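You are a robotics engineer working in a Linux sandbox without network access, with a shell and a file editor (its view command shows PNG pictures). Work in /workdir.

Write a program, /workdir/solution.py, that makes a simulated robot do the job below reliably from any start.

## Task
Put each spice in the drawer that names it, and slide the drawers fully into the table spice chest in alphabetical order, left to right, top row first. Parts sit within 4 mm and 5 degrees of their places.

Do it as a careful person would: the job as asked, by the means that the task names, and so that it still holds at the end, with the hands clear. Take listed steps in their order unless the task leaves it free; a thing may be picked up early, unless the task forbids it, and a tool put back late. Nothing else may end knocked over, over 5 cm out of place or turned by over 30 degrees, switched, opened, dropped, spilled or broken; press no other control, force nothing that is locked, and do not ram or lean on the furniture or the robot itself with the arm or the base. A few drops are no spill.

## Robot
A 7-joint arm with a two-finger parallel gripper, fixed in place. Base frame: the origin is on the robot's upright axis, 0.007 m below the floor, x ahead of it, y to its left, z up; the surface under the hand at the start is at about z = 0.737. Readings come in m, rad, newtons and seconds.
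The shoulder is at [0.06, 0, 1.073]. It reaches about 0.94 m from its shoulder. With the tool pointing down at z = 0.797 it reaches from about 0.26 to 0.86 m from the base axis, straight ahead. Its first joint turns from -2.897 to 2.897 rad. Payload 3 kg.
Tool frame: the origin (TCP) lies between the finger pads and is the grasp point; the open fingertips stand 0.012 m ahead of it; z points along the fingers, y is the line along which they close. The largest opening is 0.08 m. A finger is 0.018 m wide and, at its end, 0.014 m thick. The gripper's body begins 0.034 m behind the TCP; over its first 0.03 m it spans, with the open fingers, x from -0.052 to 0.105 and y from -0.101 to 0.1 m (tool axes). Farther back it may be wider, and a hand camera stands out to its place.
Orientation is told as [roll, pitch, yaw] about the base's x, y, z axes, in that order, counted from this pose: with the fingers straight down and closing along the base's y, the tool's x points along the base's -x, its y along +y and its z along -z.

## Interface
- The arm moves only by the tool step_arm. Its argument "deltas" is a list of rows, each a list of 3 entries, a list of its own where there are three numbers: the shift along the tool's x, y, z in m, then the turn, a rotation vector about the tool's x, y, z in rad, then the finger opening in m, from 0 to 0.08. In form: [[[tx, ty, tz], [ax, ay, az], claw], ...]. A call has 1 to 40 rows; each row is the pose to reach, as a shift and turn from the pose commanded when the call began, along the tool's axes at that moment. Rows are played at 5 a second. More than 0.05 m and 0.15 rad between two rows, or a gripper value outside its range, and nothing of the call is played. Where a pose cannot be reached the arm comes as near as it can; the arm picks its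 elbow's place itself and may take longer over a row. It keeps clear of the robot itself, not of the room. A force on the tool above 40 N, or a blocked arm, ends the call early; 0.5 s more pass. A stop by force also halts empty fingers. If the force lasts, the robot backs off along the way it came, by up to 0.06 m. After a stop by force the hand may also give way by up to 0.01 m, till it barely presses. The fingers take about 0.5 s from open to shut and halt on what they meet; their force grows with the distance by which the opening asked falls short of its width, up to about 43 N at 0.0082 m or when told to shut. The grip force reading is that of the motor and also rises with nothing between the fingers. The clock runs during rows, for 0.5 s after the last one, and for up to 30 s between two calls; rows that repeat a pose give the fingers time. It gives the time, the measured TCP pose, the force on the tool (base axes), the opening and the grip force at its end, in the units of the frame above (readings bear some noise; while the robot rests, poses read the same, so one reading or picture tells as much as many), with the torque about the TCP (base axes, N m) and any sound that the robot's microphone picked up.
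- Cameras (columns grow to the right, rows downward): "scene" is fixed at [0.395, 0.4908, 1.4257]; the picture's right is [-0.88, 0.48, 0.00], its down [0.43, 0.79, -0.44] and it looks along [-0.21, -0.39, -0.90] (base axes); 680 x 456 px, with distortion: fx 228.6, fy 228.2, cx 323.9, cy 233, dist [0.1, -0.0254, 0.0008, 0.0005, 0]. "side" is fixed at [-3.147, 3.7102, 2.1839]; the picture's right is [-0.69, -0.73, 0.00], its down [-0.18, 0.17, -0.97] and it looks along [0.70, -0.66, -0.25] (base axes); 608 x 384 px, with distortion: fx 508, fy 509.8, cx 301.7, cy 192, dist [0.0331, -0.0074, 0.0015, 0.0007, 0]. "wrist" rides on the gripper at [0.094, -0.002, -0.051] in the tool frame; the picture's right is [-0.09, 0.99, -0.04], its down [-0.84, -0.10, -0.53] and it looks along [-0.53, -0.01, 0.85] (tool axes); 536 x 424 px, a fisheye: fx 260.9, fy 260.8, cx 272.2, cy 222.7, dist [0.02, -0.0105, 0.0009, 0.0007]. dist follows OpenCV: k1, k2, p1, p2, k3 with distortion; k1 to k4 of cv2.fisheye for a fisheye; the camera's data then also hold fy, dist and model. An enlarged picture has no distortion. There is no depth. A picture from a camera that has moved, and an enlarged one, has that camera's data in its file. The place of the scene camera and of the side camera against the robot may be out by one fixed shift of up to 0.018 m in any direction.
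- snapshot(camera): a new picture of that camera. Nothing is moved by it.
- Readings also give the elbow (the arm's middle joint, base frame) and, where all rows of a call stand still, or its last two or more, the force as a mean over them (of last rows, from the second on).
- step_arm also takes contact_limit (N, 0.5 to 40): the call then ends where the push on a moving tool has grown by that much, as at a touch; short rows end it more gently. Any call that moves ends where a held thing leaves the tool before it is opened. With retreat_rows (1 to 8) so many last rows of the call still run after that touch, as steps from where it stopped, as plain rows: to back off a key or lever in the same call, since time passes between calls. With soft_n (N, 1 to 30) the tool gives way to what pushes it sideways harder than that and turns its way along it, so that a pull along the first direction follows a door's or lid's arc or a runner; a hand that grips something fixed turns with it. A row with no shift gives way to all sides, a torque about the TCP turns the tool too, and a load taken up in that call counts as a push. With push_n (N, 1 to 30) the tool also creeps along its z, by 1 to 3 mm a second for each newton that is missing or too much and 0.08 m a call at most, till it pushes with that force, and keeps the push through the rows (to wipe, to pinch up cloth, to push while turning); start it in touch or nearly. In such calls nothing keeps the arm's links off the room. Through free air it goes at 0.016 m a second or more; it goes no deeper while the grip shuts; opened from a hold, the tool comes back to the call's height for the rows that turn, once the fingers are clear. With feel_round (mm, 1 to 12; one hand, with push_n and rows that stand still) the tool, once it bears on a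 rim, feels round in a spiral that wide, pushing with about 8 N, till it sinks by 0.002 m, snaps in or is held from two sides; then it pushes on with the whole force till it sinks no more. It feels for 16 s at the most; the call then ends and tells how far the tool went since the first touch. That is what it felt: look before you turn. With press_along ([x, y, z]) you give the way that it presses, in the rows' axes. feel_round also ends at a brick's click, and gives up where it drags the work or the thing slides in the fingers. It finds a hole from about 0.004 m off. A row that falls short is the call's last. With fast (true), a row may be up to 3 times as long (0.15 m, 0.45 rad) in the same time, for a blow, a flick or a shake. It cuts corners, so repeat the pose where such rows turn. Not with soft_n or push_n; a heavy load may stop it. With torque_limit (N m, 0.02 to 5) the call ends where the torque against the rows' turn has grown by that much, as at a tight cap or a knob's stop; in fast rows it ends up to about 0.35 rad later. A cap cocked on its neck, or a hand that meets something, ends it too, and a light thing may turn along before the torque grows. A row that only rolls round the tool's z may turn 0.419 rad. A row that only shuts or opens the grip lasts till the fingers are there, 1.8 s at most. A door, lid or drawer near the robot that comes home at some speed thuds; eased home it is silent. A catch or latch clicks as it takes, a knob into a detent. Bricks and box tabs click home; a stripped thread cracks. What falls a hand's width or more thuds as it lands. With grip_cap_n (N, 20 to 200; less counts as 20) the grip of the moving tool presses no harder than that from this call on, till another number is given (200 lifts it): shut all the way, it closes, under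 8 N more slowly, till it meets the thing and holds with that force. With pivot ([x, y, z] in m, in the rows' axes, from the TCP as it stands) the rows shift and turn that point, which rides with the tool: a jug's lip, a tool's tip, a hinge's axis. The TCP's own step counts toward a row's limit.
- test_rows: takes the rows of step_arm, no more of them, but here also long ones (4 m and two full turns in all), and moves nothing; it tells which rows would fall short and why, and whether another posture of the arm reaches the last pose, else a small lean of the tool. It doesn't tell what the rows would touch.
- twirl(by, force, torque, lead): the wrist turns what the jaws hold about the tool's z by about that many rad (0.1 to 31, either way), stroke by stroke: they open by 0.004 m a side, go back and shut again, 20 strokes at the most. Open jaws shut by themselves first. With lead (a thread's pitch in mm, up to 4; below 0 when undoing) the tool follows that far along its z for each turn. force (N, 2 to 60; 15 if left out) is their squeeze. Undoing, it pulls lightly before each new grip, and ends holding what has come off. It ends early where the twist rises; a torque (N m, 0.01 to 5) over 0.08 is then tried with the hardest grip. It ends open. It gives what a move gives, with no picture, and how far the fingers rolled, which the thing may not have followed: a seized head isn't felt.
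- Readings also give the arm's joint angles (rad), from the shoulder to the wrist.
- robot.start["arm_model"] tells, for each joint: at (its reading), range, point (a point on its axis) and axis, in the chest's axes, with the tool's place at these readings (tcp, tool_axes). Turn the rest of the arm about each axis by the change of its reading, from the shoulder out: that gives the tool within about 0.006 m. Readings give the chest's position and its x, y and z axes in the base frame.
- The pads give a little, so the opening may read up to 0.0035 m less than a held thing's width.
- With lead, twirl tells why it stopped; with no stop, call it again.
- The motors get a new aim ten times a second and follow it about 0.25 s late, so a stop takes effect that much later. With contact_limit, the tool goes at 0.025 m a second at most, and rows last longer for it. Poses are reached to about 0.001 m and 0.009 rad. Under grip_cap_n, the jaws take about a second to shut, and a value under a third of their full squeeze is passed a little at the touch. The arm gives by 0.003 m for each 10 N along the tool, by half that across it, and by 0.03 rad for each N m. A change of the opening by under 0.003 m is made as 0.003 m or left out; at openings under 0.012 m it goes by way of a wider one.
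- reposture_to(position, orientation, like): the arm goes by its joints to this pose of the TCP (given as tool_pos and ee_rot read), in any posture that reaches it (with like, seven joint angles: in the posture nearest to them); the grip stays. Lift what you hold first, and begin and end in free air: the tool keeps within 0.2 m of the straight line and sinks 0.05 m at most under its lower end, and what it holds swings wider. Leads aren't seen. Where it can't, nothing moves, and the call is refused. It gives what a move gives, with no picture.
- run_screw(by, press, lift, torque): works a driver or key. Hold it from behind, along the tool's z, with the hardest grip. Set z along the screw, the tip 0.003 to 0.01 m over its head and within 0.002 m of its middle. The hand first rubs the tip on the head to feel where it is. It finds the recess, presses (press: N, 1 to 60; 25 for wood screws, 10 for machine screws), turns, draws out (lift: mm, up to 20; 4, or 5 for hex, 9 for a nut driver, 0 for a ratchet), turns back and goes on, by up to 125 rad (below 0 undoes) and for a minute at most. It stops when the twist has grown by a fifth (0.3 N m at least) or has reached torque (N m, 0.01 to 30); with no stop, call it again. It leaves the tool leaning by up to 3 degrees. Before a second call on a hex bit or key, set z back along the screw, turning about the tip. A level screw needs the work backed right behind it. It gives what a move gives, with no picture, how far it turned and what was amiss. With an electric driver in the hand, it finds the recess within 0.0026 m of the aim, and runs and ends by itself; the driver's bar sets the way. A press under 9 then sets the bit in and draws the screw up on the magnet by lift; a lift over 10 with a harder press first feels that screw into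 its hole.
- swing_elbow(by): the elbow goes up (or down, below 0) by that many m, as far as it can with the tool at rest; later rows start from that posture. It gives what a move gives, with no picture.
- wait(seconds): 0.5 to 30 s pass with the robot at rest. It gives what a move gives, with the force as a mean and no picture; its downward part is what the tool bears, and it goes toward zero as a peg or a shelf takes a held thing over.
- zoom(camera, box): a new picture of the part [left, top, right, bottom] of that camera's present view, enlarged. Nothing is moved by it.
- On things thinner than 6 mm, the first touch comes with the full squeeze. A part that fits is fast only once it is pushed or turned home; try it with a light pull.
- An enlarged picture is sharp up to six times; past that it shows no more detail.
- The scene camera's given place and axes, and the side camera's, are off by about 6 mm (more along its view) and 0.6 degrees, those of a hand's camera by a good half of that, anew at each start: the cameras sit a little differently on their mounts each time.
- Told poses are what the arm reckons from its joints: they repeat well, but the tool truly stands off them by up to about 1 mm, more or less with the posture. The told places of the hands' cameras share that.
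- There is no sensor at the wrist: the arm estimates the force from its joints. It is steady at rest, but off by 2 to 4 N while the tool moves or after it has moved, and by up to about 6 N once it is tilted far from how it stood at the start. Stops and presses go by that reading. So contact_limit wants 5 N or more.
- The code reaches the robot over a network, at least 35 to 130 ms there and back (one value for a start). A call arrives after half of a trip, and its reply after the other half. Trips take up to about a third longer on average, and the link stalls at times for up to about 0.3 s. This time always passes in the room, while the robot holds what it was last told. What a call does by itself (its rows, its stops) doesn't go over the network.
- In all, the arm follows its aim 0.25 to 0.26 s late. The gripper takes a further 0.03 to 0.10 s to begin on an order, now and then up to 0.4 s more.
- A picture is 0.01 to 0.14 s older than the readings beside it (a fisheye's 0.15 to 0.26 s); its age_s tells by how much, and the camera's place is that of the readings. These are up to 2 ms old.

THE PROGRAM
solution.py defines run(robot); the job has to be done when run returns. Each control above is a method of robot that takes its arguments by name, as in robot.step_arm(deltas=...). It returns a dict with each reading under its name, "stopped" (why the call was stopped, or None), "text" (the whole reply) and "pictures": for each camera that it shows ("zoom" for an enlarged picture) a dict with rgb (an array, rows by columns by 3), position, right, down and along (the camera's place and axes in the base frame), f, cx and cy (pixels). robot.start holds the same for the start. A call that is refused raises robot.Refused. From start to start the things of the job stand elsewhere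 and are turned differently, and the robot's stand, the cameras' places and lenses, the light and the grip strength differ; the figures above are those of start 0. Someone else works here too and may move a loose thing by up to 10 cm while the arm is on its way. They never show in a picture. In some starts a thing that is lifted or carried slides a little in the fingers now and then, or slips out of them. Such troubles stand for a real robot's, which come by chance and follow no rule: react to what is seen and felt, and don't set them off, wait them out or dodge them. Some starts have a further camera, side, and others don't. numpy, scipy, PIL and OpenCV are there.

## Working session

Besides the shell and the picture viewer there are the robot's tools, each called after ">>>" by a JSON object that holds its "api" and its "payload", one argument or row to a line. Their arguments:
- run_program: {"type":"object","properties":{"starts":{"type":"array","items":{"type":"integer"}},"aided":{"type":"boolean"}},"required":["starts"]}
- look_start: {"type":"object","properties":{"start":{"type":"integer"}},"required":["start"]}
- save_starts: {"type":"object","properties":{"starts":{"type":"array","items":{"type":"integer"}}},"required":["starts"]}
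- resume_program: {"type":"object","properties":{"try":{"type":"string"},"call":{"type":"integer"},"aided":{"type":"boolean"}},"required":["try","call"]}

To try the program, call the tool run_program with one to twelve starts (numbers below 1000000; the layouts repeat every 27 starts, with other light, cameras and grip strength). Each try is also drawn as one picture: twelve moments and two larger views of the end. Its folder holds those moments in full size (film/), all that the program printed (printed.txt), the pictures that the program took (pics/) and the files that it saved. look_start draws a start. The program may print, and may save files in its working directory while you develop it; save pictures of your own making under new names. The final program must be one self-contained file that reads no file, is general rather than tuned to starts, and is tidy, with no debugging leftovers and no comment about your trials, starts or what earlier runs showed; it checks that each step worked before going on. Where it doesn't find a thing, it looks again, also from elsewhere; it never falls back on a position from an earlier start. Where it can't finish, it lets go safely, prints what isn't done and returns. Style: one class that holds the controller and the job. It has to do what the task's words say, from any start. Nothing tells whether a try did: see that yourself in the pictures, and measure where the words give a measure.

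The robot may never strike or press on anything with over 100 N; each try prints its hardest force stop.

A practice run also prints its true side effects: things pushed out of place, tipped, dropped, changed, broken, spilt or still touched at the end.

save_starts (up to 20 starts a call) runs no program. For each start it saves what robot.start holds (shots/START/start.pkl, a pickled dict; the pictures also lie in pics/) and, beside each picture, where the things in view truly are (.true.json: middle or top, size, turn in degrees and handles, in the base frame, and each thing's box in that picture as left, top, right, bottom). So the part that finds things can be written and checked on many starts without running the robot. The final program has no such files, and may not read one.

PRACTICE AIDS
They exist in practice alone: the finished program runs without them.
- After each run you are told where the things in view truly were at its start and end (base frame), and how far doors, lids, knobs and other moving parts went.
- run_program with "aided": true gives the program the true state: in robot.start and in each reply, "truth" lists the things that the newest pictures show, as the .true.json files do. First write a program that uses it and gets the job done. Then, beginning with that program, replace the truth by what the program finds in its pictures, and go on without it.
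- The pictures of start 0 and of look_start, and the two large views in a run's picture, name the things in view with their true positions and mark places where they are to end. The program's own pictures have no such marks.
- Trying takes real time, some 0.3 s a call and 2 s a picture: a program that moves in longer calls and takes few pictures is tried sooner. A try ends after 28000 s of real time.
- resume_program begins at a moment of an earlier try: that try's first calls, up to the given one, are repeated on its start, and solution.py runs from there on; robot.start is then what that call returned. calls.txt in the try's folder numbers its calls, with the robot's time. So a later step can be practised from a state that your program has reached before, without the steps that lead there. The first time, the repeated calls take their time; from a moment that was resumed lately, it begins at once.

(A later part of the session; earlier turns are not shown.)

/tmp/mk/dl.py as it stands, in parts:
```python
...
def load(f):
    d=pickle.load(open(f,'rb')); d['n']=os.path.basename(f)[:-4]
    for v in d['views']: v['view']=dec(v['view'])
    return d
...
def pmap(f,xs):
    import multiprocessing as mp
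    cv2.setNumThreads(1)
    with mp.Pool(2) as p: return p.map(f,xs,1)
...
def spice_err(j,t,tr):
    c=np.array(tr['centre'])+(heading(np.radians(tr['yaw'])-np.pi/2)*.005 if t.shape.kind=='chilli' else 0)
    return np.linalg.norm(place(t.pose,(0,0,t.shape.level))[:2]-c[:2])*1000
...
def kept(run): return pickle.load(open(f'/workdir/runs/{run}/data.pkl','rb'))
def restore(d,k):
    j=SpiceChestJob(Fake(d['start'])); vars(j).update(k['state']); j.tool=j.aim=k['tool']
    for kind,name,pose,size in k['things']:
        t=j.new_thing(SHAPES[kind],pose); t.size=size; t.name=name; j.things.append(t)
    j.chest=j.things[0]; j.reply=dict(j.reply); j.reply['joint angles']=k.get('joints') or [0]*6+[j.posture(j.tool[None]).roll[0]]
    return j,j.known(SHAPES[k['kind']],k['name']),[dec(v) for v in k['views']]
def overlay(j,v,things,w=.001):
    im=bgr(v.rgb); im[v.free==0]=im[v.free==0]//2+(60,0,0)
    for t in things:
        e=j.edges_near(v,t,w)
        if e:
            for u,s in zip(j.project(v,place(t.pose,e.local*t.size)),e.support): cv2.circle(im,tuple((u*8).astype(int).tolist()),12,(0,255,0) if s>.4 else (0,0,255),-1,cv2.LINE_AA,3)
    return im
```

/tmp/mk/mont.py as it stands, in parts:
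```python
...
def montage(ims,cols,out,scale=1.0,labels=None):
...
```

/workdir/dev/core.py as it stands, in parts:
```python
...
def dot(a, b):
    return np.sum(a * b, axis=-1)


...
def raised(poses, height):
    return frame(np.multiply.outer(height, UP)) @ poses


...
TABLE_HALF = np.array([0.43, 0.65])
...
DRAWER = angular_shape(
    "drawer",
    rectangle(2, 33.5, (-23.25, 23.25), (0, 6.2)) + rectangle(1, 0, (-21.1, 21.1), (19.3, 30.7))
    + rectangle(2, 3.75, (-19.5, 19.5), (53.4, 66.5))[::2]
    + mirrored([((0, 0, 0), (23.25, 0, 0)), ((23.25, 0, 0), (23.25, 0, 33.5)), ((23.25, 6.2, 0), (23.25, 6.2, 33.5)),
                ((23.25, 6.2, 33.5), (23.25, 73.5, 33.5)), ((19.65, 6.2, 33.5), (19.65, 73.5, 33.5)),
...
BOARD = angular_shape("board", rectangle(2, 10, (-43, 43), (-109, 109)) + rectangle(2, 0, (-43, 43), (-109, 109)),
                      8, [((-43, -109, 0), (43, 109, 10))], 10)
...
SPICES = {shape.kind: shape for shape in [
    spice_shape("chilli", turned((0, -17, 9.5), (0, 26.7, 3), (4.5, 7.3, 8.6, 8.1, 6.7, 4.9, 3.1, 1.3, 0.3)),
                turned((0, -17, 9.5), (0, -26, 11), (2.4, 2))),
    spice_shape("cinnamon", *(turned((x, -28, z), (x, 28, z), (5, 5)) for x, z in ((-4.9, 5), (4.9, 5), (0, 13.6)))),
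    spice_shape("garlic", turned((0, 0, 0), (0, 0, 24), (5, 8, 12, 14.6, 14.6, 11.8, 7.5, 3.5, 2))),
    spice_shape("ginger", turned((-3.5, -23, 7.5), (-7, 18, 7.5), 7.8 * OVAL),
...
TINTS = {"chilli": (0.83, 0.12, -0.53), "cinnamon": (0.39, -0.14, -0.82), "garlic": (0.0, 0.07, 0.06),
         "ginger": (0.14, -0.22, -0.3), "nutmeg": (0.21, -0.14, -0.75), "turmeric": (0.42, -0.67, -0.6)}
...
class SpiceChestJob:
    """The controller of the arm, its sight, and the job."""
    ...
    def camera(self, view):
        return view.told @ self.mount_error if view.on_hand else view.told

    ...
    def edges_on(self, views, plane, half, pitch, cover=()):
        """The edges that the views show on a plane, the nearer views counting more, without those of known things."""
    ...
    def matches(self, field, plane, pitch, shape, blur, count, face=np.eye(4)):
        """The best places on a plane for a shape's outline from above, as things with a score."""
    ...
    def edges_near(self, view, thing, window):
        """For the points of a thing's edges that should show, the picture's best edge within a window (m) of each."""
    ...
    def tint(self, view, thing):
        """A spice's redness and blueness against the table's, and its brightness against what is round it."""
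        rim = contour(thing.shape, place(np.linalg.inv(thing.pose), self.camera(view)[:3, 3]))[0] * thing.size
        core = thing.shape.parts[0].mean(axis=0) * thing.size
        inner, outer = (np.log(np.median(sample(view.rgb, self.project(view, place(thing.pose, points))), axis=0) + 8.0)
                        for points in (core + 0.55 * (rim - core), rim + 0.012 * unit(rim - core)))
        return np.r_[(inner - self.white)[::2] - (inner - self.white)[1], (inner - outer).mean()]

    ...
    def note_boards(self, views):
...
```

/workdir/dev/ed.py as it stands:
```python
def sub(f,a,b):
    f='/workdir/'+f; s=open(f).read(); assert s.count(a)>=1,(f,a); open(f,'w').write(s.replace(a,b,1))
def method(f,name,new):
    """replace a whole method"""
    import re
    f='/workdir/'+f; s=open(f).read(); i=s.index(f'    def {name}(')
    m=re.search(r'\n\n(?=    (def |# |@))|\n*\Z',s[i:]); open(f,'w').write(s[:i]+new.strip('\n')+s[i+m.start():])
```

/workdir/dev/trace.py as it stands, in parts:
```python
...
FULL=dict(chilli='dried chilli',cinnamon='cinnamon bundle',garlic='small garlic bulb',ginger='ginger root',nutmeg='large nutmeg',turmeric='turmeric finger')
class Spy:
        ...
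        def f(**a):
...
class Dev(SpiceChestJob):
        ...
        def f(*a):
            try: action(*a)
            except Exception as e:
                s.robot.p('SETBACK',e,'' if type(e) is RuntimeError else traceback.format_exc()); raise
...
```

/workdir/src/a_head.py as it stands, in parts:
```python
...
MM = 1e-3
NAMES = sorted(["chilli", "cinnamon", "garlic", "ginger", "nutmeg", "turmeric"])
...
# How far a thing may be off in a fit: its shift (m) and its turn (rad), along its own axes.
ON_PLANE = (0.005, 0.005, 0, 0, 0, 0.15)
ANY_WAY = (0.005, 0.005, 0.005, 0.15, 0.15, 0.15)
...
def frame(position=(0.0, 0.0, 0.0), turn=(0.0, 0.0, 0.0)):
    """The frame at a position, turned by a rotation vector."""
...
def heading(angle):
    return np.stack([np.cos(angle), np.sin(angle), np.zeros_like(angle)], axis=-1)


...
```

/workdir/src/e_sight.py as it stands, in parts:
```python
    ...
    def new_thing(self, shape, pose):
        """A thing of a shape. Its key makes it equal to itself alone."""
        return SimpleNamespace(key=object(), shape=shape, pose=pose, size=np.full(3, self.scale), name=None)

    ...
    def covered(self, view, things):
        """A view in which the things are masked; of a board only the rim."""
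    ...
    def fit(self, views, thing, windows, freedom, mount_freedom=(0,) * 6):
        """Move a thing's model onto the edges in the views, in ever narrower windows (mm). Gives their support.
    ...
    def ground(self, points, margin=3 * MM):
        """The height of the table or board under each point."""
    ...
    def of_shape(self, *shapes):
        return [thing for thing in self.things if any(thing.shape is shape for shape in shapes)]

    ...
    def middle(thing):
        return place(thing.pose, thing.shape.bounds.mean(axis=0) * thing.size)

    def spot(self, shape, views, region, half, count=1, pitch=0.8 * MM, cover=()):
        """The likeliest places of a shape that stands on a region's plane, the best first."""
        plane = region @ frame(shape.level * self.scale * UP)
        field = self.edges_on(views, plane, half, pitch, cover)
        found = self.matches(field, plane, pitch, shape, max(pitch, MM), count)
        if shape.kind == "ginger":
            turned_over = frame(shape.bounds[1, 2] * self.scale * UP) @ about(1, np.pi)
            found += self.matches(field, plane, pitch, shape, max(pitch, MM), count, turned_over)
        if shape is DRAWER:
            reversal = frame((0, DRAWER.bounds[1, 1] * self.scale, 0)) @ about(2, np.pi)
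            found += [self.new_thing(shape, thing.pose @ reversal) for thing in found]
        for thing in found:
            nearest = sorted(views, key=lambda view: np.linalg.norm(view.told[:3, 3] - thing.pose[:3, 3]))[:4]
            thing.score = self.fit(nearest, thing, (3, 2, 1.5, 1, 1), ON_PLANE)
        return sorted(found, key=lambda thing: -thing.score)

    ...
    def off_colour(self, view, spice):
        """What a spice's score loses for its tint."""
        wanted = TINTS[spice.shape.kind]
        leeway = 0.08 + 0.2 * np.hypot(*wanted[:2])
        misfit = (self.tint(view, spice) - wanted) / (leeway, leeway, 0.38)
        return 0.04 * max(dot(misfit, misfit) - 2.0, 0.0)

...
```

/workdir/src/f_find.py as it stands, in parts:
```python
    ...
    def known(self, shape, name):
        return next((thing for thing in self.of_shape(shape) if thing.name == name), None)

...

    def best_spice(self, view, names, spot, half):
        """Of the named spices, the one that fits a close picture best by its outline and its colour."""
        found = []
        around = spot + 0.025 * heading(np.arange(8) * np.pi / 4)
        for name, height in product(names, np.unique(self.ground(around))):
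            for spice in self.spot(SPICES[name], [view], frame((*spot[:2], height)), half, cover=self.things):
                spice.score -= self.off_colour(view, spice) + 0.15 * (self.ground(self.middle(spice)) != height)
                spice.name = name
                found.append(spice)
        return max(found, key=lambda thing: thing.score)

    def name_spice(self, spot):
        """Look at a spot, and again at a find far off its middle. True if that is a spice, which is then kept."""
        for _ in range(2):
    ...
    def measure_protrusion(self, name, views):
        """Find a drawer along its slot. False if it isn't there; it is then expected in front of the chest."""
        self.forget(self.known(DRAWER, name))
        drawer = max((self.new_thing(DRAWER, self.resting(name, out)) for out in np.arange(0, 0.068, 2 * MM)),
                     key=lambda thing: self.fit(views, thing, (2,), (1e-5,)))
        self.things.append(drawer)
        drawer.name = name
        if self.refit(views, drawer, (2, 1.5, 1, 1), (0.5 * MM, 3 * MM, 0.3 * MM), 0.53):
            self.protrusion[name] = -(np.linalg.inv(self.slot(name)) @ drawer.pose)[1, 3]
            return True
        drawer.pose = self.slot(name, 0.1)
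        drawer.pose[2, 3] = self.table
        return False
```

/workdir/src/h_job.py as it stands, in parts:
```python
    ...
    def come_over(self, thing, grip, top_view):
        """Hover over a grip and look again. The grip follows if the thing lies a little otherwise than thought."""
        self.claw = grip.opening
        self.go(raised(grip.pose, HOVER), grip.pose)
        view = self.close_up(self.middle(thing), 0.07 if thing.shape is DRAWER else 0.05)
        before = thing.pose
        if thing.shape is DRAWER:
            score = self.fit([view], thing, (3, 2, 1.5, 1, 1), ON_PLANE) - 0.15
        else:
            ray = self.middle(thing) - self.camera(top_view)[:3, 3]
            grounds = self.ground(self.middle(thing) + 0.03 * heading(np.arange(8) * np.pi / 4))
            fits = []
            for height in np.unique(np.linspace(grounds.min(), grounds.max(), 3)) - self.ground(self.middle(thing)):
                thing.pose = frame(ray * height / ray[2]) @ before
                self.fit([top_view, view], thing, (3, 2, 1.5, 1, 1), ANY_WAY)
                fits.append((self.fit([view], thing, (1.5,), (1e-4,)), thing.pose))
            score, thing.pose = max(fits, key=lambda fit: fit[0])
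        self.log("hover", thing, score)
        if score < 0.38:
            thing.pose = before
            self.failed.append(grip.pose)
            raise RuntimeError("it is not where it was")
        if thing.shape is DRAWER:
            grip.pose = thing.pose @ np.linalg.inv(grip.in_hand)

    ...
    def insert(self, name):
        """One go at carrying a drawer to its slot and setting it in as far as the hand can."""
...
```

View /workdir/view/a.png

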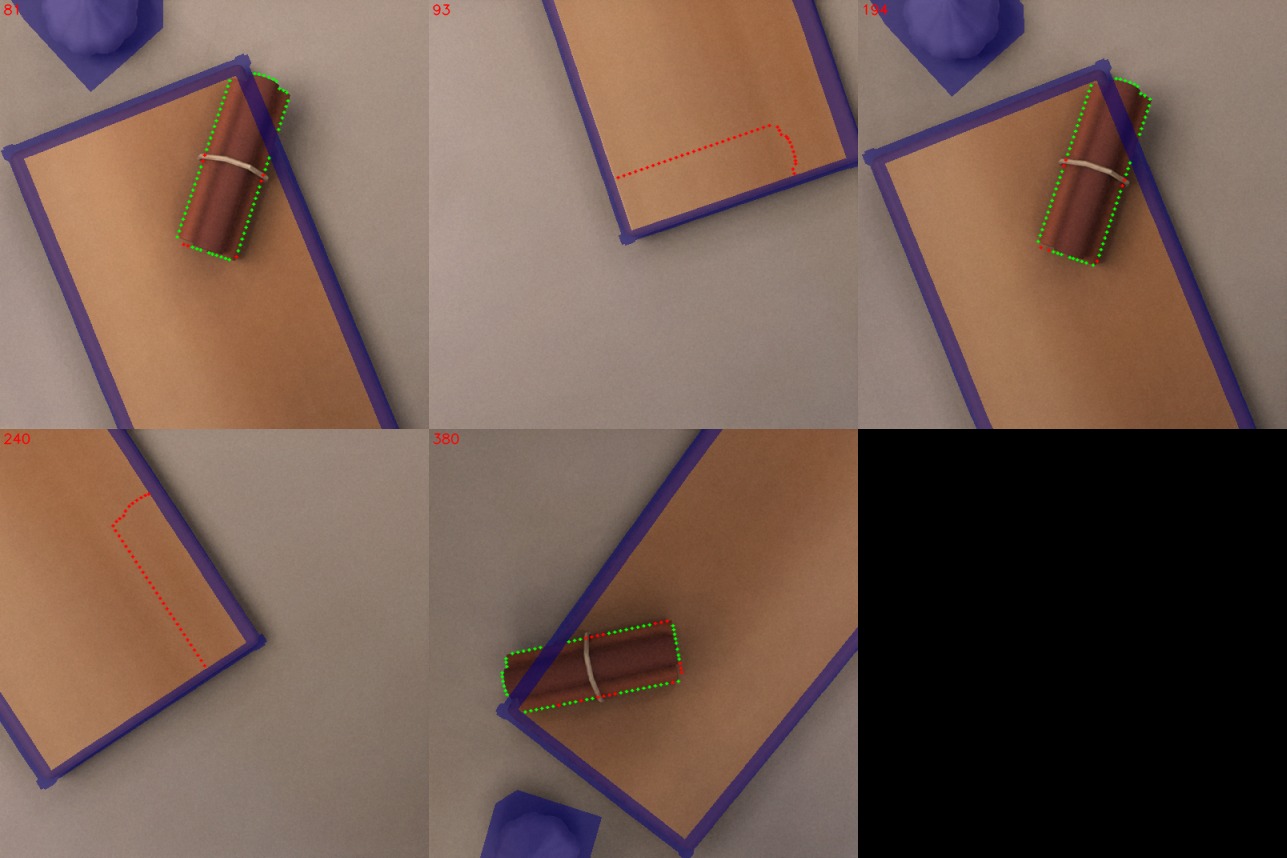

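```bash
cd /workdir && cat > /tmp/e.py <<'EOF'
import sys,glob; sys.path.insert(0,'dev')
from ed import *
sub('src/e_sight.py','''        if shape is DRAWER:
            reversal''','''        if shape.kind == "cinnamon":
            half_quill = frame(np.outer((-4, 4), (MM, 0, 0)))
            found += [self.new_thing(shape, thing.pose @ shift) for thing in found for shift in half_quill]
        if shape is DRAWER:
            reversal''')
method('src/f_find.py','best_spice','''
    def best_spice(self, view, names, spot, half):
        """Of the named spices, the one that fits a close picture best by its own outline and its colour."""
        found, rimless = [], self.covered(view, self.of_shape(BOARD))
        around = spot + 0.025 * heading(np.arange(8) * np.pi / 4)
        for name, height in product(names, np.unique(self.ground(around))):
            for spice in self.spot(SPICES[name], [view], frame((*spot[:2], height)), half, cover=self.things):
                spice.score = min(spice.score, self.fit([rimless], spice, (1,), FIXED) + 0.2)
                spice.score -= self.off_colour(view, spice) + 0.15 * (self.ground(self.middle(spice)) != height)
                spice.name = name
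                found.append(spice)
        return max(found, key=lambda thing: thing.score)
''')
sub('src/a_head.py','ON_PLANE = ','FIXED = (1e-5,)\nON_PLANE = ')
sub('src/f_find.py','(2,), (1e-5,))','(2,), FIXED)')
sub('src/h_job.py','(1.5,), (1e-4,))','(1.5,), FIXED)')
EOF
python /tmp/e.py; dev/build.sh dev/trace.py; cat > dev/t21.py <<'EOF'
from dl import *
SpiceChestJob.log=lambda *a:0
def one(run):
    d=kept(run); R=[]
    for k in d['kept']:
        if k['tag']!='spice': continue
        j,t,V=restore(d,k); v=V[0]; C=j.camera(v); h,w=v.rgb.shape[:2]
        ray=C[:3,:3]@np.r_[(np.array([w,h])/2-v.middle)/v.focal,1]; spot=C[:3,3]+ray*(j.table+.011-C[2,3])/ray[2]
        s=j.best_spice(v,NAMES,spot,.06); tr=k['truth'].get(FULL[s.name]); e=spice_err(j,s,tr) if tr else 999
        there=[n for n in NAMES if FULL[n] in k['truth'] and np.hypot(*(spot-k['truth'][FULL[n]]['centre'])[:2])<.03 and not j.known(SPICES[n],n)]
        R.append((run,k['n'],s.name,round(float(s.score),2),round(float(e),1),there))
    return R
runs=[f.split('/')[-2] for p in sys.argv[1:] for f in sorted(glob.glob(f'/workdir/runs/{p}*/data.pkl'))]
R=sum(pmap(one,runs),[])
good=[r for r in R if r[4]<8]; bad=[r for r in R if r[4]>=8]
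print(len(good),len(bad)); print('low true',sorted(good,key=lambda r:r[3])[:10]); print('high false',sorted(bad,key=lambda r:-r[3])[:8]); print('missed',[r for r in bad if r[5]]); print('off',sorted(good,key=lambda r:-r[4])[:6])
EOF
time python dev/t21.py 022 023 036 038 040
```

```text
226 233
low true [('040_start72', 78, 'garlic', 0.27, 3.3, ['garlic']), ('040_start72', 150, 'garlic', 0.37, 1.5, ['garlic']), ('040_start72', 156, 'garlic', 0.38, 2.2, ['garlic']), ('040_start72', 159, 'garlic', 0.39, 5.9, []), ('036_start45', 96, 'garlic', 0.42, 1.9, ['garlic']), ('022_start33', 81, 'garlic', 0.43, 0.4, ['garlic']), ('036_start45', 78, 'garlic', 0.43, 1.9, ['garlic']), ('040_start69', 380, 'cinnamon', 0.43, 1.6, ['cinnamon']), ('036_start45', 93, 'garlic', 0.44, 1.7, []), ('036_start45', 191, 'garlic', 0.45, 1.2, ['garlic'])]
high false [('040_start67', 88, 'cinnamon', 0.44, 870.9, []), ('040_start67', 94, 'cinnamon', 0.42, 837.2, []), ('023_start41', 1077, 'cinnamon', 0.4, 223.0, []), ('040_start67', 85, 'cinnamon', 0.4, 860.0, []), ('040_start67', 91, 'cinnamon', 0.4, 838.8, []), ('023_start41', 343, 'cinnamon', 0.37, 222.9, []), ('040_start67', 103, 'cinnamon', 0.37, 801.5, []), ('040_start69', 164, 'cinnamon', 0.35, 365.0, [])]
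missed [('023_start41', 1350, 'garlic', 0.13, 27.4, ['garlic'])]
off [('040_start72', 159, 'garlic', 0.39, 5.9, []), ('040_start72', 78, 'garlic', 0.27, 3.3, ['garlic']), ('036_start52', 84, 'garlic', 0.74, 3.1, ['garlic']), ('040_start66', 84, 'garlic', 0.56, 2.6, ['garlic']), ('038_start63', 88, 'garlic', 0.56, 2.2, ['garlic']), ('040_start66', 81, 'ginger', 0.58, 2.2, ['ginger'])]
real	3m29.902s
user	6m6.491s
sys	0m1.761s
```

```bash
cd /workdir && cat > dev/t22.py <<'EOF'
from dl import *
SpiceChestJob.log=lambda *a:0
ims=[];L=[]
for a in sys.argv[1:]:
    run,ns=a.split(':'); d=kept(run)
    for k in d['kept']:
        if k['tag']!='spice' or str(k['n']) not in ns.split(','): continue
        j,t,V=restore(d,k); v=V[0]; C=j.camera(v); h,w=v.rgb.shape[:2]
        ray=C[:3,:3]@np.r_[(np.array([w,h])/2-v.middle)/v.focal,1]; spot=C[:3,3]+ray*(j.table+.011-C[2,3])/ray[2]
        s=j.best_spice(v,NAMES,spot,.06)
        ims.append(overlay(j,v,[s,*j.of_shape(BOARD)])); L.append(f"{run[4:]} {k['n']} {s.name} {s.score:.2f} col{j.off_colour(v,s):.2f}"); print(L[-1],j.tint(v,s),round(v.noise,1),k['truth'].get(FULL[s.name],{}).get('size'),k['truth'].get(FULL[s.name],{}).get('tilt'),round(j.scale,3))
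montage(ims,4,'/workdir/view/a.png',.72,L)
EOF
python dev/t22.py 040_start72:78,150,159 036_start45:96 022_start33:81 040_start69:380 040_start67:88,94,103 023_start41:1077,1350; grep -h "spice\|garlic" runs/040_start72/log.txt | grep -v "refit\| 0.[0-2]" | cut -c1-110
```

```text
start72 78 garlic 0.27 col0.00 [-0.0163  0.1054  0.0411] 1.6 [0.033, 0.033, 0.027] 133 1.057
start72 150 garlic 0.37 col0.00 [-0.0229  0.1339  0.0938] 1.5 [0.033, 0.033, 0.027] 133 1.057
start72 159 garlic 0.39 col0.00 [-0.0106  0.1069  0.1414] 1.7 [0.033, 0.033, 0.027] 133 1.057
start45 96 garlic 0.42 col0.00 [-0.0294  0.1086  0.0887] 1.5 [0.033, 0.033, 0.027] 133 1.057
start33 81 garlic 0.43 col0.00 [0.0359 0.1179 0.1484] 1.9 [0.033, 0.033, 0.027] 0 1.059
start69 380 cinnamon 0.43 col0.00 [ 0.5667 -0.1168 -0.6803] 2.3 [0.021, 0.058, 0.019] 0 1.036
start67 88 cinnamon 0.44 col0.04 [ 0.2647 -0.1848 -0.2487] 1.5 [0.02, 0.056, 0.019] 117 0.991
start67 94 cinnamon 0.42 col0.08 [ 0.3233 -0.2316 -0.1043] 1.4 [0.02, 0.056, 0.019] 117 0.991
start67 103 cinnamon 0.37 col0.08 [ 0.2713 -0.1796 -0.1285] 1.7 [0.02, 0.056, 0.019] 117 0.991
start41 1077 cinnamon 0.40 col0.00 [ 0.2844 -0.1996 -0.5712] 2.0 [0.02, 0.056, 0.019] 0 0.996
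start41 1350 garlic 0.13 col0.01 [ 0.0673  0.0327 -0.4237] 2.1 [0.031, 0.031, 0.025] 0 0.996
78 spice garlic  0.4389 err[-0.7 -1.8  1.5] yaw157.1 tilt0.0/133 age0 
81 spice ginger  0.6747 err[ 1.4  0.5 -0.2] yaw-0.9 tilt0.0/0 age0 
84 spice cinnamon  0.8809 err[ 0.4 -0.2 -0.3] yaw179.5 tilt0.0/0 age0 
87 spice chilli  0.8063 err[ 0.  -4.2  1.6] yaw0.8 tilt0.0/4 age0 
150 spice garlic  0.3711 err[-0.1 -1.5  1.5] yaw137.3 tilt0.0/133 age0 
153 spice garlic  0.4512 err[0.3 0.6 1.5] yaw-139.9 tilt0.0/133 age0 
159 spice garlic  0.3529 err[-3.   5.1 11.5] yaw-162.8 tilt0.0/133 age0 
162 spice garlic  0.4284 err[-0.5 -0.6  1.5] yaw137.6 tilt0.0/133 age0 
170 hover garlic  0.6846 err[-2.2  2.4  4.1] yaw-168.3 tilt0.9/133 age0 
181 release garlic  None err[-1.6  3.   4.8] yaw-167.9 tilt0.9/133 age0 
378 spice nutmeg  -0.0199 err[-186.9   -7.2   -3.9] yaw96.2 tilt0.0/0 age0 
398 aside garlic D cost0.4+1.4 lean0.00 q7 -2.3 r0.57 w49 out0 err[-0.   0.6 -0.4] yaw0.5 tilt0.0/0 age0 
423 shelve garlic D cost0.8+0.5 lean0.29 q7 -0.0 r0.49 w49 out32 err[ 0.3 -0.7  0.5] yaw-0.4 tilt0.4/0 age0 
427 hover garlic D 0.5941 err[ 0.5 -2.2  0.5] yaw-0.6 tilt0.4/0 age0 
452 home garlic D -0.0012 err[ -0.2 -31.9  -1. ] yaw-0.6 tilt0.0/0 age0 [ 1.8 -1.7  2.6]
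```

View /workdir/view/a.png

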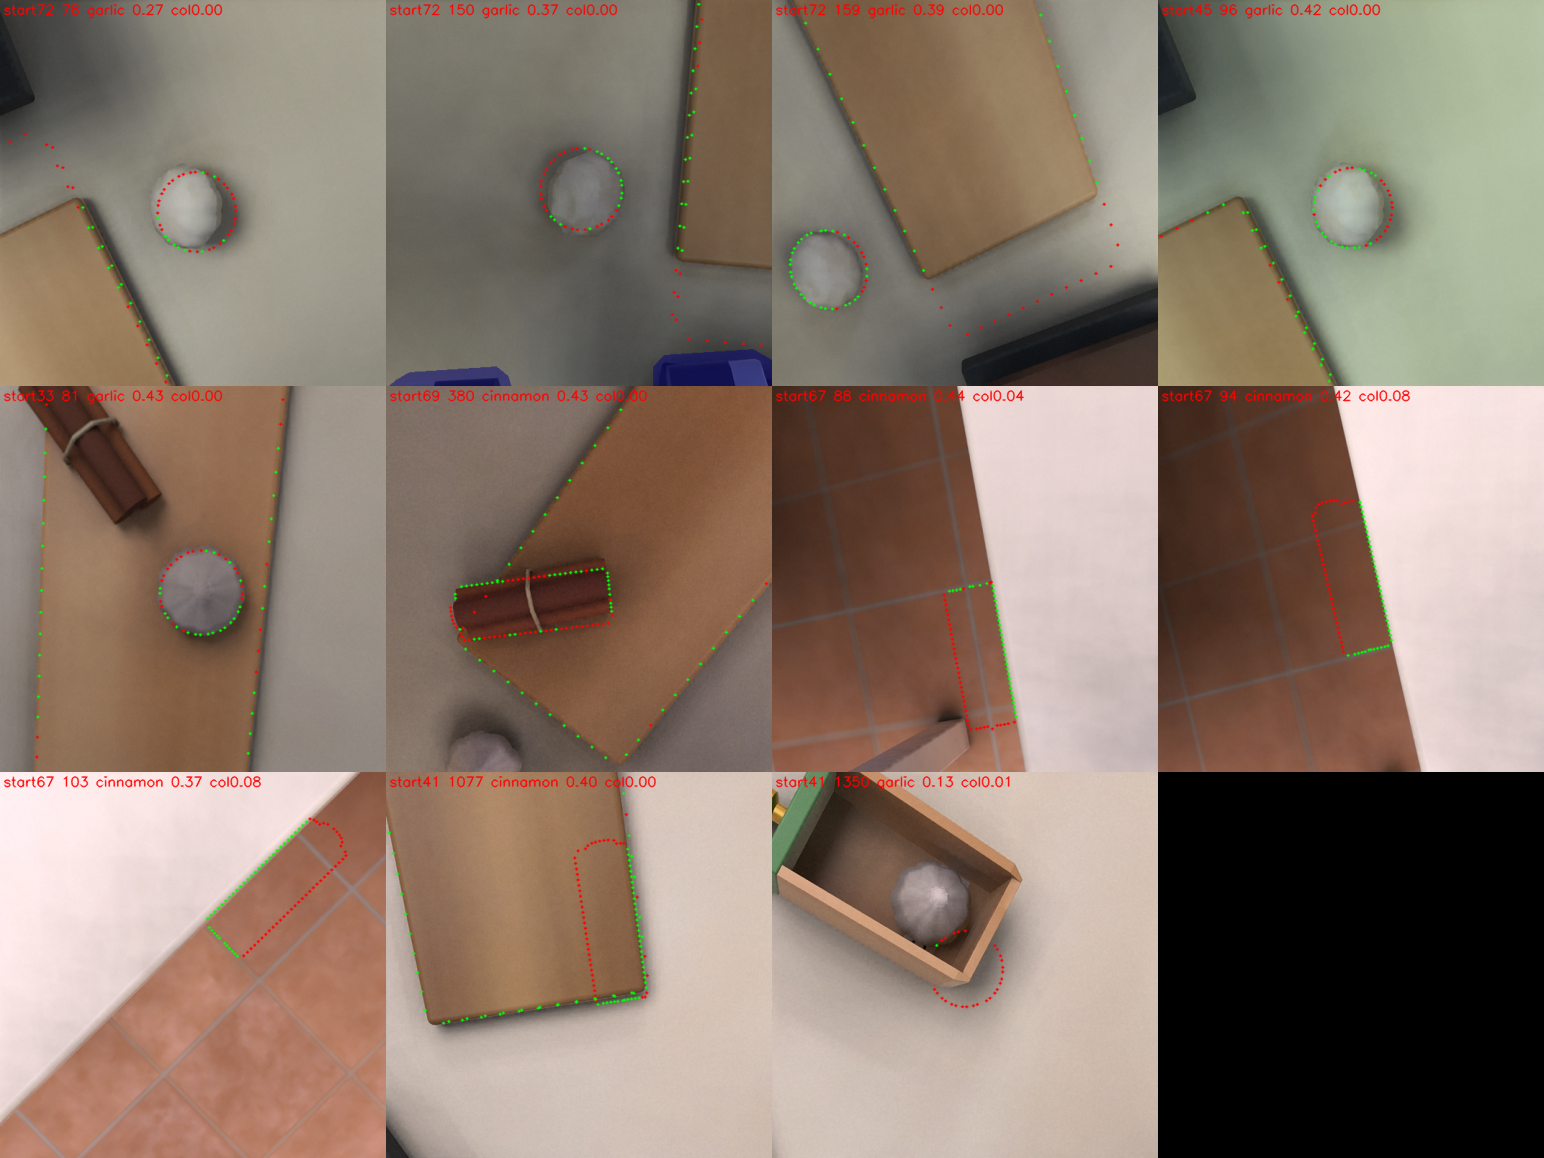

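```bash
cd /workdir && cat > dev/t23.py <<'EOF'
from dl import *
SpiceChestJob.log=lambda *a:0
def errs(j,T):
    o=[]
    for n in('oak spice board','beech spice board'):
        t=T.get(n)
        if not t: o.append('-'); continue
        B=j.of_shape(BOARD)
        if not B: o.append('none'); continue
        b=min(B,key=lambda b:np.linalg.norm(j.middle(b)-t['centre']))
        e=(j.middle(b)-t['centre'])@b.pose[:3,:3]*1000; s=(np.ptp(BOARD.bounds,axis=0)*b.size-[min(t['size'][:2]),max(t['size'][:2]),t['size'][2]])*1000
        m=(abs(e)+abs(s)/2)[:2].max()
        o.append(f"{m:.0f}" if m<5 else f"[{e[:2].round()} {s[:2].round()} {t['size'][:2]}]")
    return f"{len(j.of_shape(BOARD))}:"+' '.join(o)
def one(run):
    d=kept(run); T={}
    for k in d['kept'][:30][::-1]: T.update(k['truth'])
    k=[k for k in d['kept'] if k['tag']=='boards'][0]; j,t,V=restore(d,k); a=errs(j,T)
    j.things=[t for t in j.things if t.shape is not BOARD]; j.note_boards(V)
    return f"{run[9:]} {errs(j,T)}",[T[n]['size'] for n in T if 'board' in n]
runs=[f.split('/')[-2] for p in sys.argv[1:] for f in sorted(glob.glob(f'/workdir/runs/{p}*/data.pkl'))]
R=pmap(one,runs); print(' | '.join(r[0] for r in R)); S=np.sort(np.vstack([r[1] for r in R if r[1]]),axis=1); print(S.min(0),np.median(S,0),S.max(0))
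EOF
time python dev/t23.py 022 023 036 038 040
```

```text
28 2:2 2 | 30 2:1 2 | 33 2:2 2 | 35 2:1 2 | 36 2:1 2 | 37 2:1 1 | 38 2:2 2 | 39 2:1 2 | 40 2:1 2 | 41 2:2 1 | 42 2:1 2 | 43 2:3 2 | 44 2:2 1 | 45 2:1 3 | 46 2:2 2 | 47 2:4 1 | 48 2:1 2 | 50 2:2 3 | 51 2:2 - | 52 2:1 3 | 58 2:1 1 | 60 2:1 2 | 61 2:2 2 | 62 2:0 1 | 63 2:2 4 | 64 2:2 2 | 65 2:2 2 | 66 2:2 2 | 67 2:2 2 | 68 2:1 2 | 69 2:1 2 | 70 2:2 1 | 71 2:2 1 | 72 2:1 [[-1. 14.] [-3. 28.] [0.212, 0.082]]
[0.009 0.078 0.204] [0.01  0.086 0.216] [0.011 0.091 0.234]
real	0m24.353s
user	0m42.567s
sys	0m2.754s
```

```bash
cd /workdir && cat > dev/t24.py <<'EOF'
from dl import *
SpiceChestJob.log=lambda *a:0
def one(run):
    d=kept(run); R=[]
    for k in d['kept']:
        if k['tag']!='spice' or k['n']>700: continue
        j,t,V=restore(d,k); v=V[0]; C=j.camera(v); h,w=v.rgb.shape[:2]
        ray=C[:3,:3]@np.r_[(np.array([w,h])/2-v.middle)/v.focal,1]; spot=C[:3,3]+ray*(j.table+.011-C[2,3])/ray[2]
        around = spot + 0.025 * heading(np.arange(8) * np.pi / 4); c=[]
        for name, height in product(NAMES, np.unique(j.ground(around))):
            for s in j.spot(SPICES[name], [v], frame((*spot[:2], height)), .06, cover=j.things):
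                tr=k['truth'].get(FULL[name]); f=[]
                for w in(1,1.5,2,3):
                    e=j.edges_near(v,s,w*MM)
                    if not e: f.append((0,0)); continue
                    out=e.normal*np.sign(dot(e.normal,e.spots-e.spots.mean(0)))[:,None]
                    f.append((e.support.mean()*min(1,e.share/.7),np.linalg.norm(e.support@out)/len(out)))
                c.append(dict(name=name,err=spice_err(j,s,tr) if tr else 999,f=np.array(f),col=j.off_colour(v,s),gr=.15*(j.ground(j.middle(s))!=height),tint=j.tint(v,s)))
        there=[n for n in NAMES if FULL[n] in k['truth'] and np.hypot(*(spot-k['truth'][FULL[n]]['centre'])[:2])<.03 and not j.known(SPICES[n],n)]
        R.append((run,k['n'],c,there))
    return R
runs=[f.split('/')[-2] for p in sys.argv[1:] for f in sorted(glob.glob(f'/workdir/runs/{p}*/data.pkl'))]
pickle.dump(sum(pmap(one,runs),[]),open('/workdir/cache/cands.pkl','wb'))
EOF
time python dev/t24.py 020 022 023 036 038 040
cat > dev/t25.py <<'EOF'
import pickle,numpy as np
R=pickle.load(open('/workdir/cache/cands.pkl','rb'))
for w in range(4):
  for k,free in((0,0),(.6,0),(1,.1),(1,.15),(1.5,.2)):
    T=[];F=[];wrong=0
    for run,n,c,there in R:
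        sc=[x['f'][w,0]-k*max(x['f'][w,1]-free,0)-x['col']-x['gr'] for x in c]; b=c[int(np.argmax(sc))]
        if b['err']<8:
            if there: T.append(max(sc))
        else: F.append(max(sc)); wrong+=bool(there)
    print(w,k,free,len(T),np.sort(T)[:8].round(2),np.sort(F)[::-1][:6].round(2),wrong)
EOF
python dev/t25.py
```

```text
0 0 0 217 [0.27 0.37 0.39 0.43 0.43 0.43 0.43 0.46] [0.47 0.46 0.46 0.44 0.43 0.43] 0
0 0.6 0 217 [0.22 0.3  0.3  0.32 0.34 0.34 0.36 0.36] [0.26 0.26 0.26 0.23 0.22 0.22] 0
0 1 0.1 217 [0.27 0.34 0.35 0.35 0.37 0.37 0.38 0.39] [0.24 0.23 0.23 0.22 0.22 0.22] 0
0 1 0.15 217 [0.27 0.37 0.39 0.4  0.42 0.42 0.43 0.43] [0.29 0.28 0.27 0.27 0.25 0.25] 0
0 1.5 0.2 217 [0.27 0.37 0.39 0.43 0.43 0.43 0.43 0.46] [0.31 0.3  0.29 0.28 0.25 0.25] 0
1 0 0 216 [0.44 0.49 0.49 0.52 0.52 0.54 0.54 0.55] [0.68 0.49 0.48 0.47 0.46 0.44] 1
1 0.6 0 216 [0.4  0.4  0.42 0.42 0.42 0.43 0.44 0.49] [0.64 0.29 0.29 0.26 0.26 0.25] 1
1 1 0.1 216 [0.44 0.44 0.45 0.45 0.46 0.47 0.47 0.54] [0.68 0.29 0.28 0.26 0.26 0.26] 1
1 1 0.15 216 [0.44 0.49 0.49 0.5  0.5  0.51 0.52 0.54] [0.68 0.33 0.31 0.31 0.31 0.3 ] 1
1 1.5 0.2 216 [0.44 0.49 0.49 0.52 0.52 0.54 0.54 0.55] [0.68 0.37 0.33 0.32 0.32 0.31] 1
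2 0 0 216 [0.53 0.56 0.58 0.59 0.59 0.61 0.61 0.61] [0.76 0.5  0.49 0.48 0.48 0.46] 1
2 0.6 0 216 [0.48 0.49 0.49 0.5  0.52 0.52 0.53 0.54] [0.72 0.3  0.3  0.29 0.28 0.27] 1
2 1 0.1 216 [0.52 0.53 0.53 0.54 0.56 0.57 0.58 0.58] [0.76 0.33 0.3  0.3  0.29 0.29] 1
2 1 0.15 216 [0.53 0.56 0.57 0.58 0.59 0.59 0.61 0.61] [0.76 0.35 0.34 0.34 0.34 0.33] 1
2 1.5 0.2 216 [0.53 0.56 0.58 0.59 0.59 0.61 0.61 0.61] [0.76 0.38 0.37 0.36 0.35 0.34] 1
3 0 0 216 [0.64 0.64 0.66 0.69 0.69 0.7  0.7  0.71] [0.83 0.51 0.51 0.5  0.5  0.49] 1
3 0.6 0 216 [0.56 0.6  0.6  0.6  0.61 0.62 0.63 0.67] [0.8  0.34 0.32 0.32 0.32 0.3 ] 1
3 1 0.1 216 [0.6  0.63 0.64 0.66 0.66 0.66 0.68 0.7 ] [0.83 0.4  0.34 0.33 0.32 0.32] 1
3 1 0.15 216 [0.64 0.64 0.66 0.68 0.69 0.7  0.7  0.71] [0.83 0.41 0.38 0.37 0.37 0.36] 1
3 1.5 0.2 216 [0.64 0.64 0.66 0.69 0.69 0.7  0.7  0.71] [0.83 0.42 0.41 0.41 0.41 0.39] 1
real	2m20.151s
user	4m25.381s
sys	0m1.233s
```

```bash
cd /workdir && cat > dev/t25.py <<'EOF'
import pickle,numpy as np
R=pickle.load(open('/workdir/cache/cands.pkl','rb'))
for W in([0],[2],[0,3],[0,2]):
    k,free=1,.1
    T=[];F=[];M=[]
    for run,n,c,there in R:
        sc=[np.mean([x['f'][w,0]-k*max(x['f'][w,1]-free,0) for w in W])-x['col']-x['gr'] for x in c]; b=c[int(np.argmax(sc))]
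        if b['err']<8:
            if there: T.append(max(sc))
            s2,n2=max((s,x['name']) for s,x in zip(sc,c) if x['err']>12); M.append((round(float(max(sc)-s2),2),b['name'],n2))
        else:
            F.append(max(sc))
            if there: print(run,n,there,b['name'],b['err'],b['gr'],[(x['name'],round(x['err']),round(s,2)) for s,x in zip(sc,c) if s>.4])
    print(W,len(T),np.sort(T)[:8].round(2),np.sort(F)[::-1][:6].round(2),sorted(M)[:5])
EOF
python dev/t25.py
cat > dev/t26.py <<'EOF'
from dl import *
d=kept('040_start72'); k=[k for k in d['kept'] if k['tag']=='boards'][0]; j,t,V=restore(d,k)
j.things=[t for t in j.things if t.shape is not BOARD]
plane = raised(j.table_pose, BOARD.level)
field = j.edges_on(V, plane, TABLE_HALF - 0.02, 3 * MM, j.things)
print([(t['centre'],t['size']) for n,t in k['truth'].items() if 'board' in n])
for b in j.matches(field, plane, 3 * MM, BOARD, 4 * MM, 3):
    b.pose[2, 3], b.size = j.table, np.ones(3); p=b.pose
    print(b.score,b.pose[:3,3]); print(j.fit(V, b, (12, 9, 6, 4, 3, 2, 1.5), (0.01, 0.01, 0, 0, 0, 0.1, 0, 0.06, 0.06)),b.pose[:3,3],b.size)
    b.pose,b.size=p,np.ones(3);print(j.fit([j.covered(v,j.things) for v in V], b, (12, 9, 6, 4, 3, 2, 1.5), (0.01, 0.01, 0, 0, 0, 0.1, 0, 0.06, 0.06)),b.pose[:3,3],b.size)
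EOF
python dev/t26.py
```

```text
[0] 217 [0.27 0.34 0.35 0.35 0.37 0.37 0.38 0.39] [0.24 0.23 0.23 0.22 0.22 0.22] [(0.03, 'garlic', 'cinnamon'), (0.06, 'ginger', 'turmeric'), (0.09, 'garlic', 'cinnamon'), (0.14, 'ginger', 'turmeric'), (0.16, 'garlic', 'ginger')]
038_start58 78 ['ginger'] turmeric 570.7697210631756 0.0 [('ginger', 0, np.float64(0.72)), ('ginger', 3, np.float64(0.44)), ('turmeric', 571, np.float64(0.76))]
[2] 216 [0.52 0.53 0.53 0.54 0.56 0.57 0.58 0.58] [0.76 0.33 0.3  0.3  0.29 0.29] [(0.07, 'ginger', 'turmeric'), (0.14, 'cinnamon', 'turmeric'), (0.15, 'ginger', 'turmeric'), (0.19, 'ginger', 'turmeric'), (0.2, 'ginger', 'turmeric')]
038_start58 78 ['ginger'] turmeric 570.7697210631756 0.0 [('ginger', 0, np.float64(0.67)), ('turmeric', 571, np.float64(0.67))]
[0, 3] 216 [0.47 0.49 0.5  0.5  0.5  0.52 0.53 0.54] [0.67 0.31 0.27 0.27 0.27 0.27] [(0.1, 'ginger', 'turmeric'), (0.14, 'garlic', 'cinnamon'), (0.15, 'cinnamon', 'turmeric'), (0.17, 'ginger', 'turmeric'), (0.19, 'garlic', 'cinnamon')]
[0, 2] 217 [0.4  0.43 0.45 0.46 0.46 0.46 0.47 0.51] [0.27 0.27 0.25 0.25 0.25 0.25] [(0.01, 'ginger', 'turmeric'), (0.11, 'ginger', 'turmeric'), (0.14, 'garlic', 'cinnamon'), (0.17, 'cinnamon', 'turmeric'), (0.18, 'garlic', 'cinnamon')]
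[([0.755, 0.453, 0.742], [0.212, 0.082, 0.01]), ([0.784, -0.058, 0.742], [0.212, 0.082, 0.01])]
0.70743275 [0.7559 0.4546 0.7369]
0.7610236028046665 [0.7546 0.4528 0.7369] [0.9282 0.9716 1.    ]
0.7662977333917005 [0.7546 0.4528 0.7369] [0.9282 0.9716 1.    ]
0.5980815 [ 0.7801 -0.0469  0.7369]
0.5172024385610091 [ 0.7801 -0.0443  0.7369] [0.9208 1.1016 1.    ]
0.5391692868187627 [ 0.7801 -0.0444  0.7369] [0.9205 1.1008 1.    ]
0.32662028 [0.7275 0.3741 0.7369]
0.4288766975756933 [0.7269 0.3765 0.7369] [0.9326 1.0409 1.    ]
0.4432139539867471 [0.7269 0.3767 0.7369] [0.9305 1.0386 1.    ]
```

```bash
cd /workdir && python - <<'EOF'
import pickle,numpy as np
np.set_printoptions(precision=2,suppress=True,linewidth=200)
R=pickle.load(open('/workdir/cache/cands.pkl','rb')); T={}
for run,n,c,there in R:
    g=[x for x in c if x['err']<4 and x['f'][2,0]>.5]
    if g: b=max(g,key=lambda x:x['f'][0,0]); T.setdefault(b['name'],[]).append(b['tint'])
    if run=='038_start58' and n==78: print([(x['name'],x['tint'],round(x['col'],2),x['f'][:,0]) for x in c if x['f'][2,0]>.6])
for k,v in T.items():
    v=np.array(v); print(k,len(v),'mean',v.mean(0),'sd',v.std(0),'min',v.min(0),'max',v.max(0))
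EOF
python dev/t22.py 038_start58:72,75,78,81,84,87 >/dev/null
```

```text
[('ginger', array([ 0.14, -0.49, -0.47]), np.float64(0.09), array([0.66, 0.74, 0.82, 0.87])), ('turmeric', array([ 0.15, -0.51, -0.58]), 0.0, array([0.51, 0.68, 0.76, 0.83]))]
nutmeg 34 mean [ 0.22 -0.14 -0.79] sd [0.07 0.09 0.09] min [ 0.06 -0.36 -0.94] max [ 0.36  0.01 -0.53]
garlic 42 mean [0.   0.09 0.09] sd [0.04 0.06 0.1 ] min [-0.12 -0.07 -0.17] max [0.08 0.19 0.36]
cinnamon 42 mean [ 0.42 -0.13 -0.75] sd [0.08 0.1  0.14] min [ 0.23 -0.44 -1.01] max [ 0.57  0.03 -0.49]
ginger 34 mean [ 0.14 -0.24 -0.33] sd [0.06 0.08 0.12] min [-0.   -0.49 -0.56] max [ 0.29 -0.09  0.05]
chilli 39 mean [ 0.86  0.1  -0.58] sd [0.13 0.2  0.13] min [ 0.63 -0.38 -0.8 ] max [ 1.27  0.48 -0.36]
turmeric 34 mean [ 0.43 -0.71 -0.58] sd [0.08 0.21 0.1 ] min [ 0.27 -1.2  -0.8 ] max [ 0.57 -0.36 -0.44]
```

View /workdir/view/a.png

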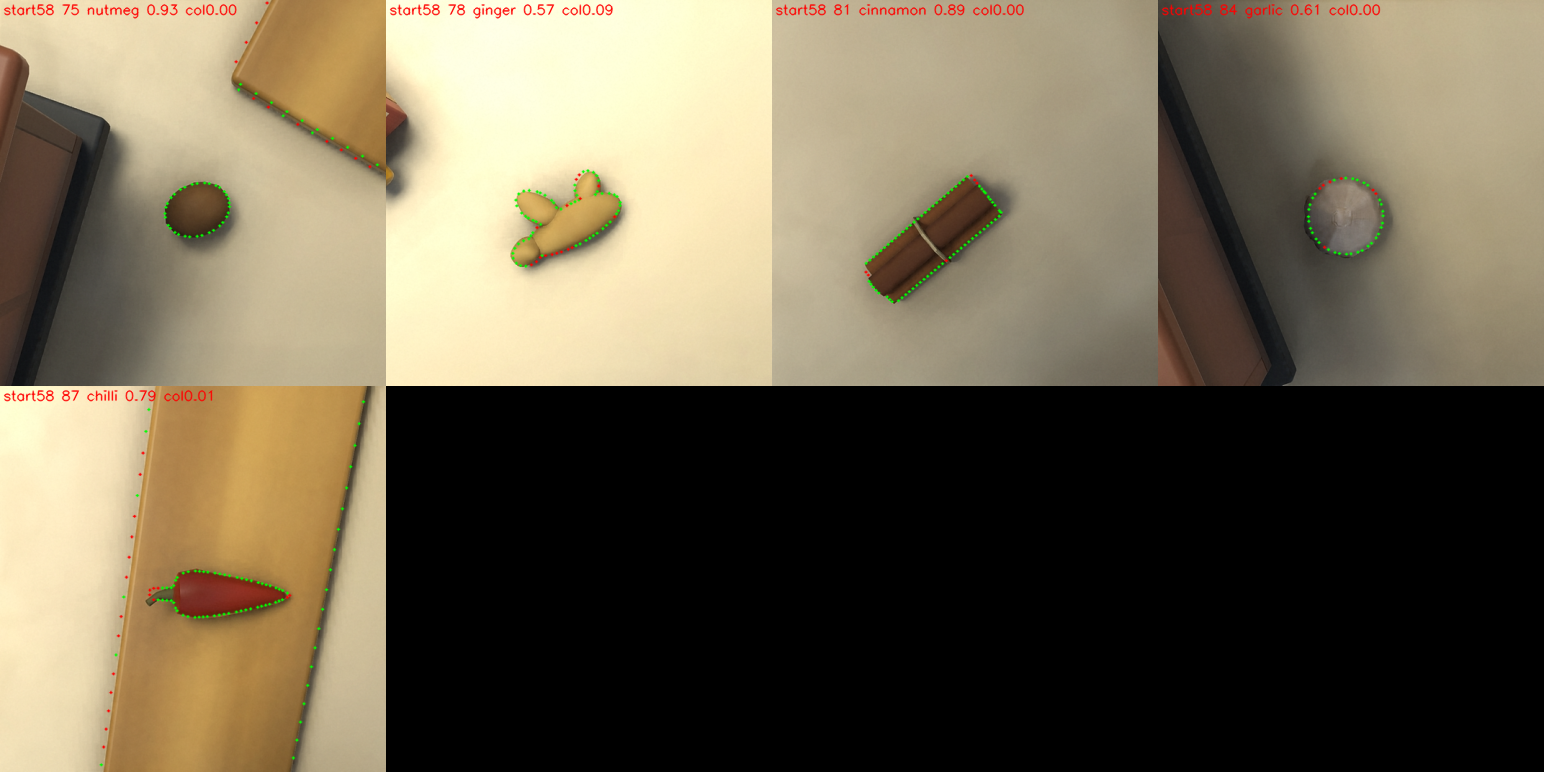

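```bash
cd /workdir && cat > dev/t25.py <<'EOF'
from dl import *
R=pickle.load(open('/workdir/cache/cands.pkl','rb'))
def col(x):
    w=TINTS[x['name']]; m=(x['tint']-w)/(.075+.12*w[0],.1+.2*np.hypot(*w[:2]),.38); return .04*max(m@m-2,0)
for W in([0],[2],[0,3],[0,2]):
    k,free=1,.1
    T=[];F=[];M=[];C=[]
    for run,n,c,there in R:
        sc=[np.mean([x['f'][w,0]-k*max(x['f'][w,1]-free,0) for w in W])-col(x)-x['gr'] for x in c]; b=c[int(np.argmax(sc))]
        if b['err']<8:
            if there: T.append(max(sc)); C.append((round(float(col(b)),2),b['name']))
            s2,n2=max((s,x['name']) for s,x in zip(sc,c) if x['err']>12); M.append((round(float(max(sc)-s2),2),b['name'],n2))
        else:
            F.append(max(sc))
            if there: print(run,n,there,b['name'],b['err'],b['gr'],[(x['name'],round(x['err']),round(s,2)) for s,x in zip(sc,c) if s>.4])
    print(W,len(T),np.sort(T)[:8].round(2),np.sort(F)[::-1][:6].round(2),sorted(M)[:5],sorted(C)[-4:])
EOF
python dev/t25.py; cat dev/inside.py
```

```text
[0] 217 [0.27 0.34 0.35 0.35 0.37 0.37 0.38 0.39] [0.24 0.23 0.23 0.22 0.22 0.21] [(0.03, 'garlic', 'cinnamon'), (0.09, 'garlic', 'cinnamon'), (0.16, 'cinnamon', 'turmeric'), (0.16, 'garlic', 'ginger'), (0.19, 'garlic', 'ginger')] [(0.05, 'ginger'), (0.07, 'chilli'), (0.15, 'turmeric'), (0.26, 'chilli')]
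[2] 217 [0.52 0.53 0.53 0.54 0.56 0.57 0.57 0.58] [0.32 0.3  0.29 0.29 0.29 0.28] [(0.13, 'ginger', 'turmeric'), (0.17, 'cinnamon', 'turmeric'), (0.2, 'ginger', 'turmeric'), (0.23, 'cinnamon', 'turmeric'), (0.23, 'cinnamon', 'turmeric')] [(0.05, 'ginger'), (0.07, 'chilli'), (0.15, 'turmeric'), (0.26, 'chilli')]
[0, 3] 217 [0.47 0.49 0.5  0.5  0.5  0.52 0.52 0.53] [0.3  0.27 0.27 0.27 0.27 0.26] [(0.14, 'garlic', 'cinnamon'), (0.16, 'ginger', 'turmeric'), (0.18, 'cinnamon', 'turmeric'), (0.19, 'garlic', 'cinnamon'), (0.2, 'cinnamon', 'turmeric')] [(0.05, 'ginger'), (0.07, 'chilli'), (0.15, 'turmeric'), (0.26, 'chilli')]
[0, 2] 217 [0.4  0.43 0.45 0.46 0.46 0.46 0.47 0.5 ] [0.27 0.27 0.25 0.25 0.25 0.25] [(0.14, 'garlic', 'cinnamon'), (0.18, 'garlic', 'cinnamon'), (0.18, 'ginger', 'turmeric'), (0.19, 'cinnamon', 'turmeric'), (0.2, 'cinnamon', 'turmeric')] [(0.05, 'ginger'), (0.07, 'chilli'), (0.15, 'turmeric'), (0.26, 'chilli')]
from dl import *
ims=[];L=[]
for a in sys.argv[1:]:
    run,ns=a.split(':'); ns=[int(n) for n in ns.split(',')]
    d=kept(run)
    for k in d['kept']:
        if k['tag']=='inside' and k['n'] in ns:
            j,_,V=restore(d,k); t=j.new_thing(SHAPES[k['kind']],k['pose'])
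            ims.append(overlay(j,V[0],[t])[70:-70,70:-70]); L.append(f"{k['n']} {k['kind']}")
montage(ims,4,'view/a.png',0.75,L)
```

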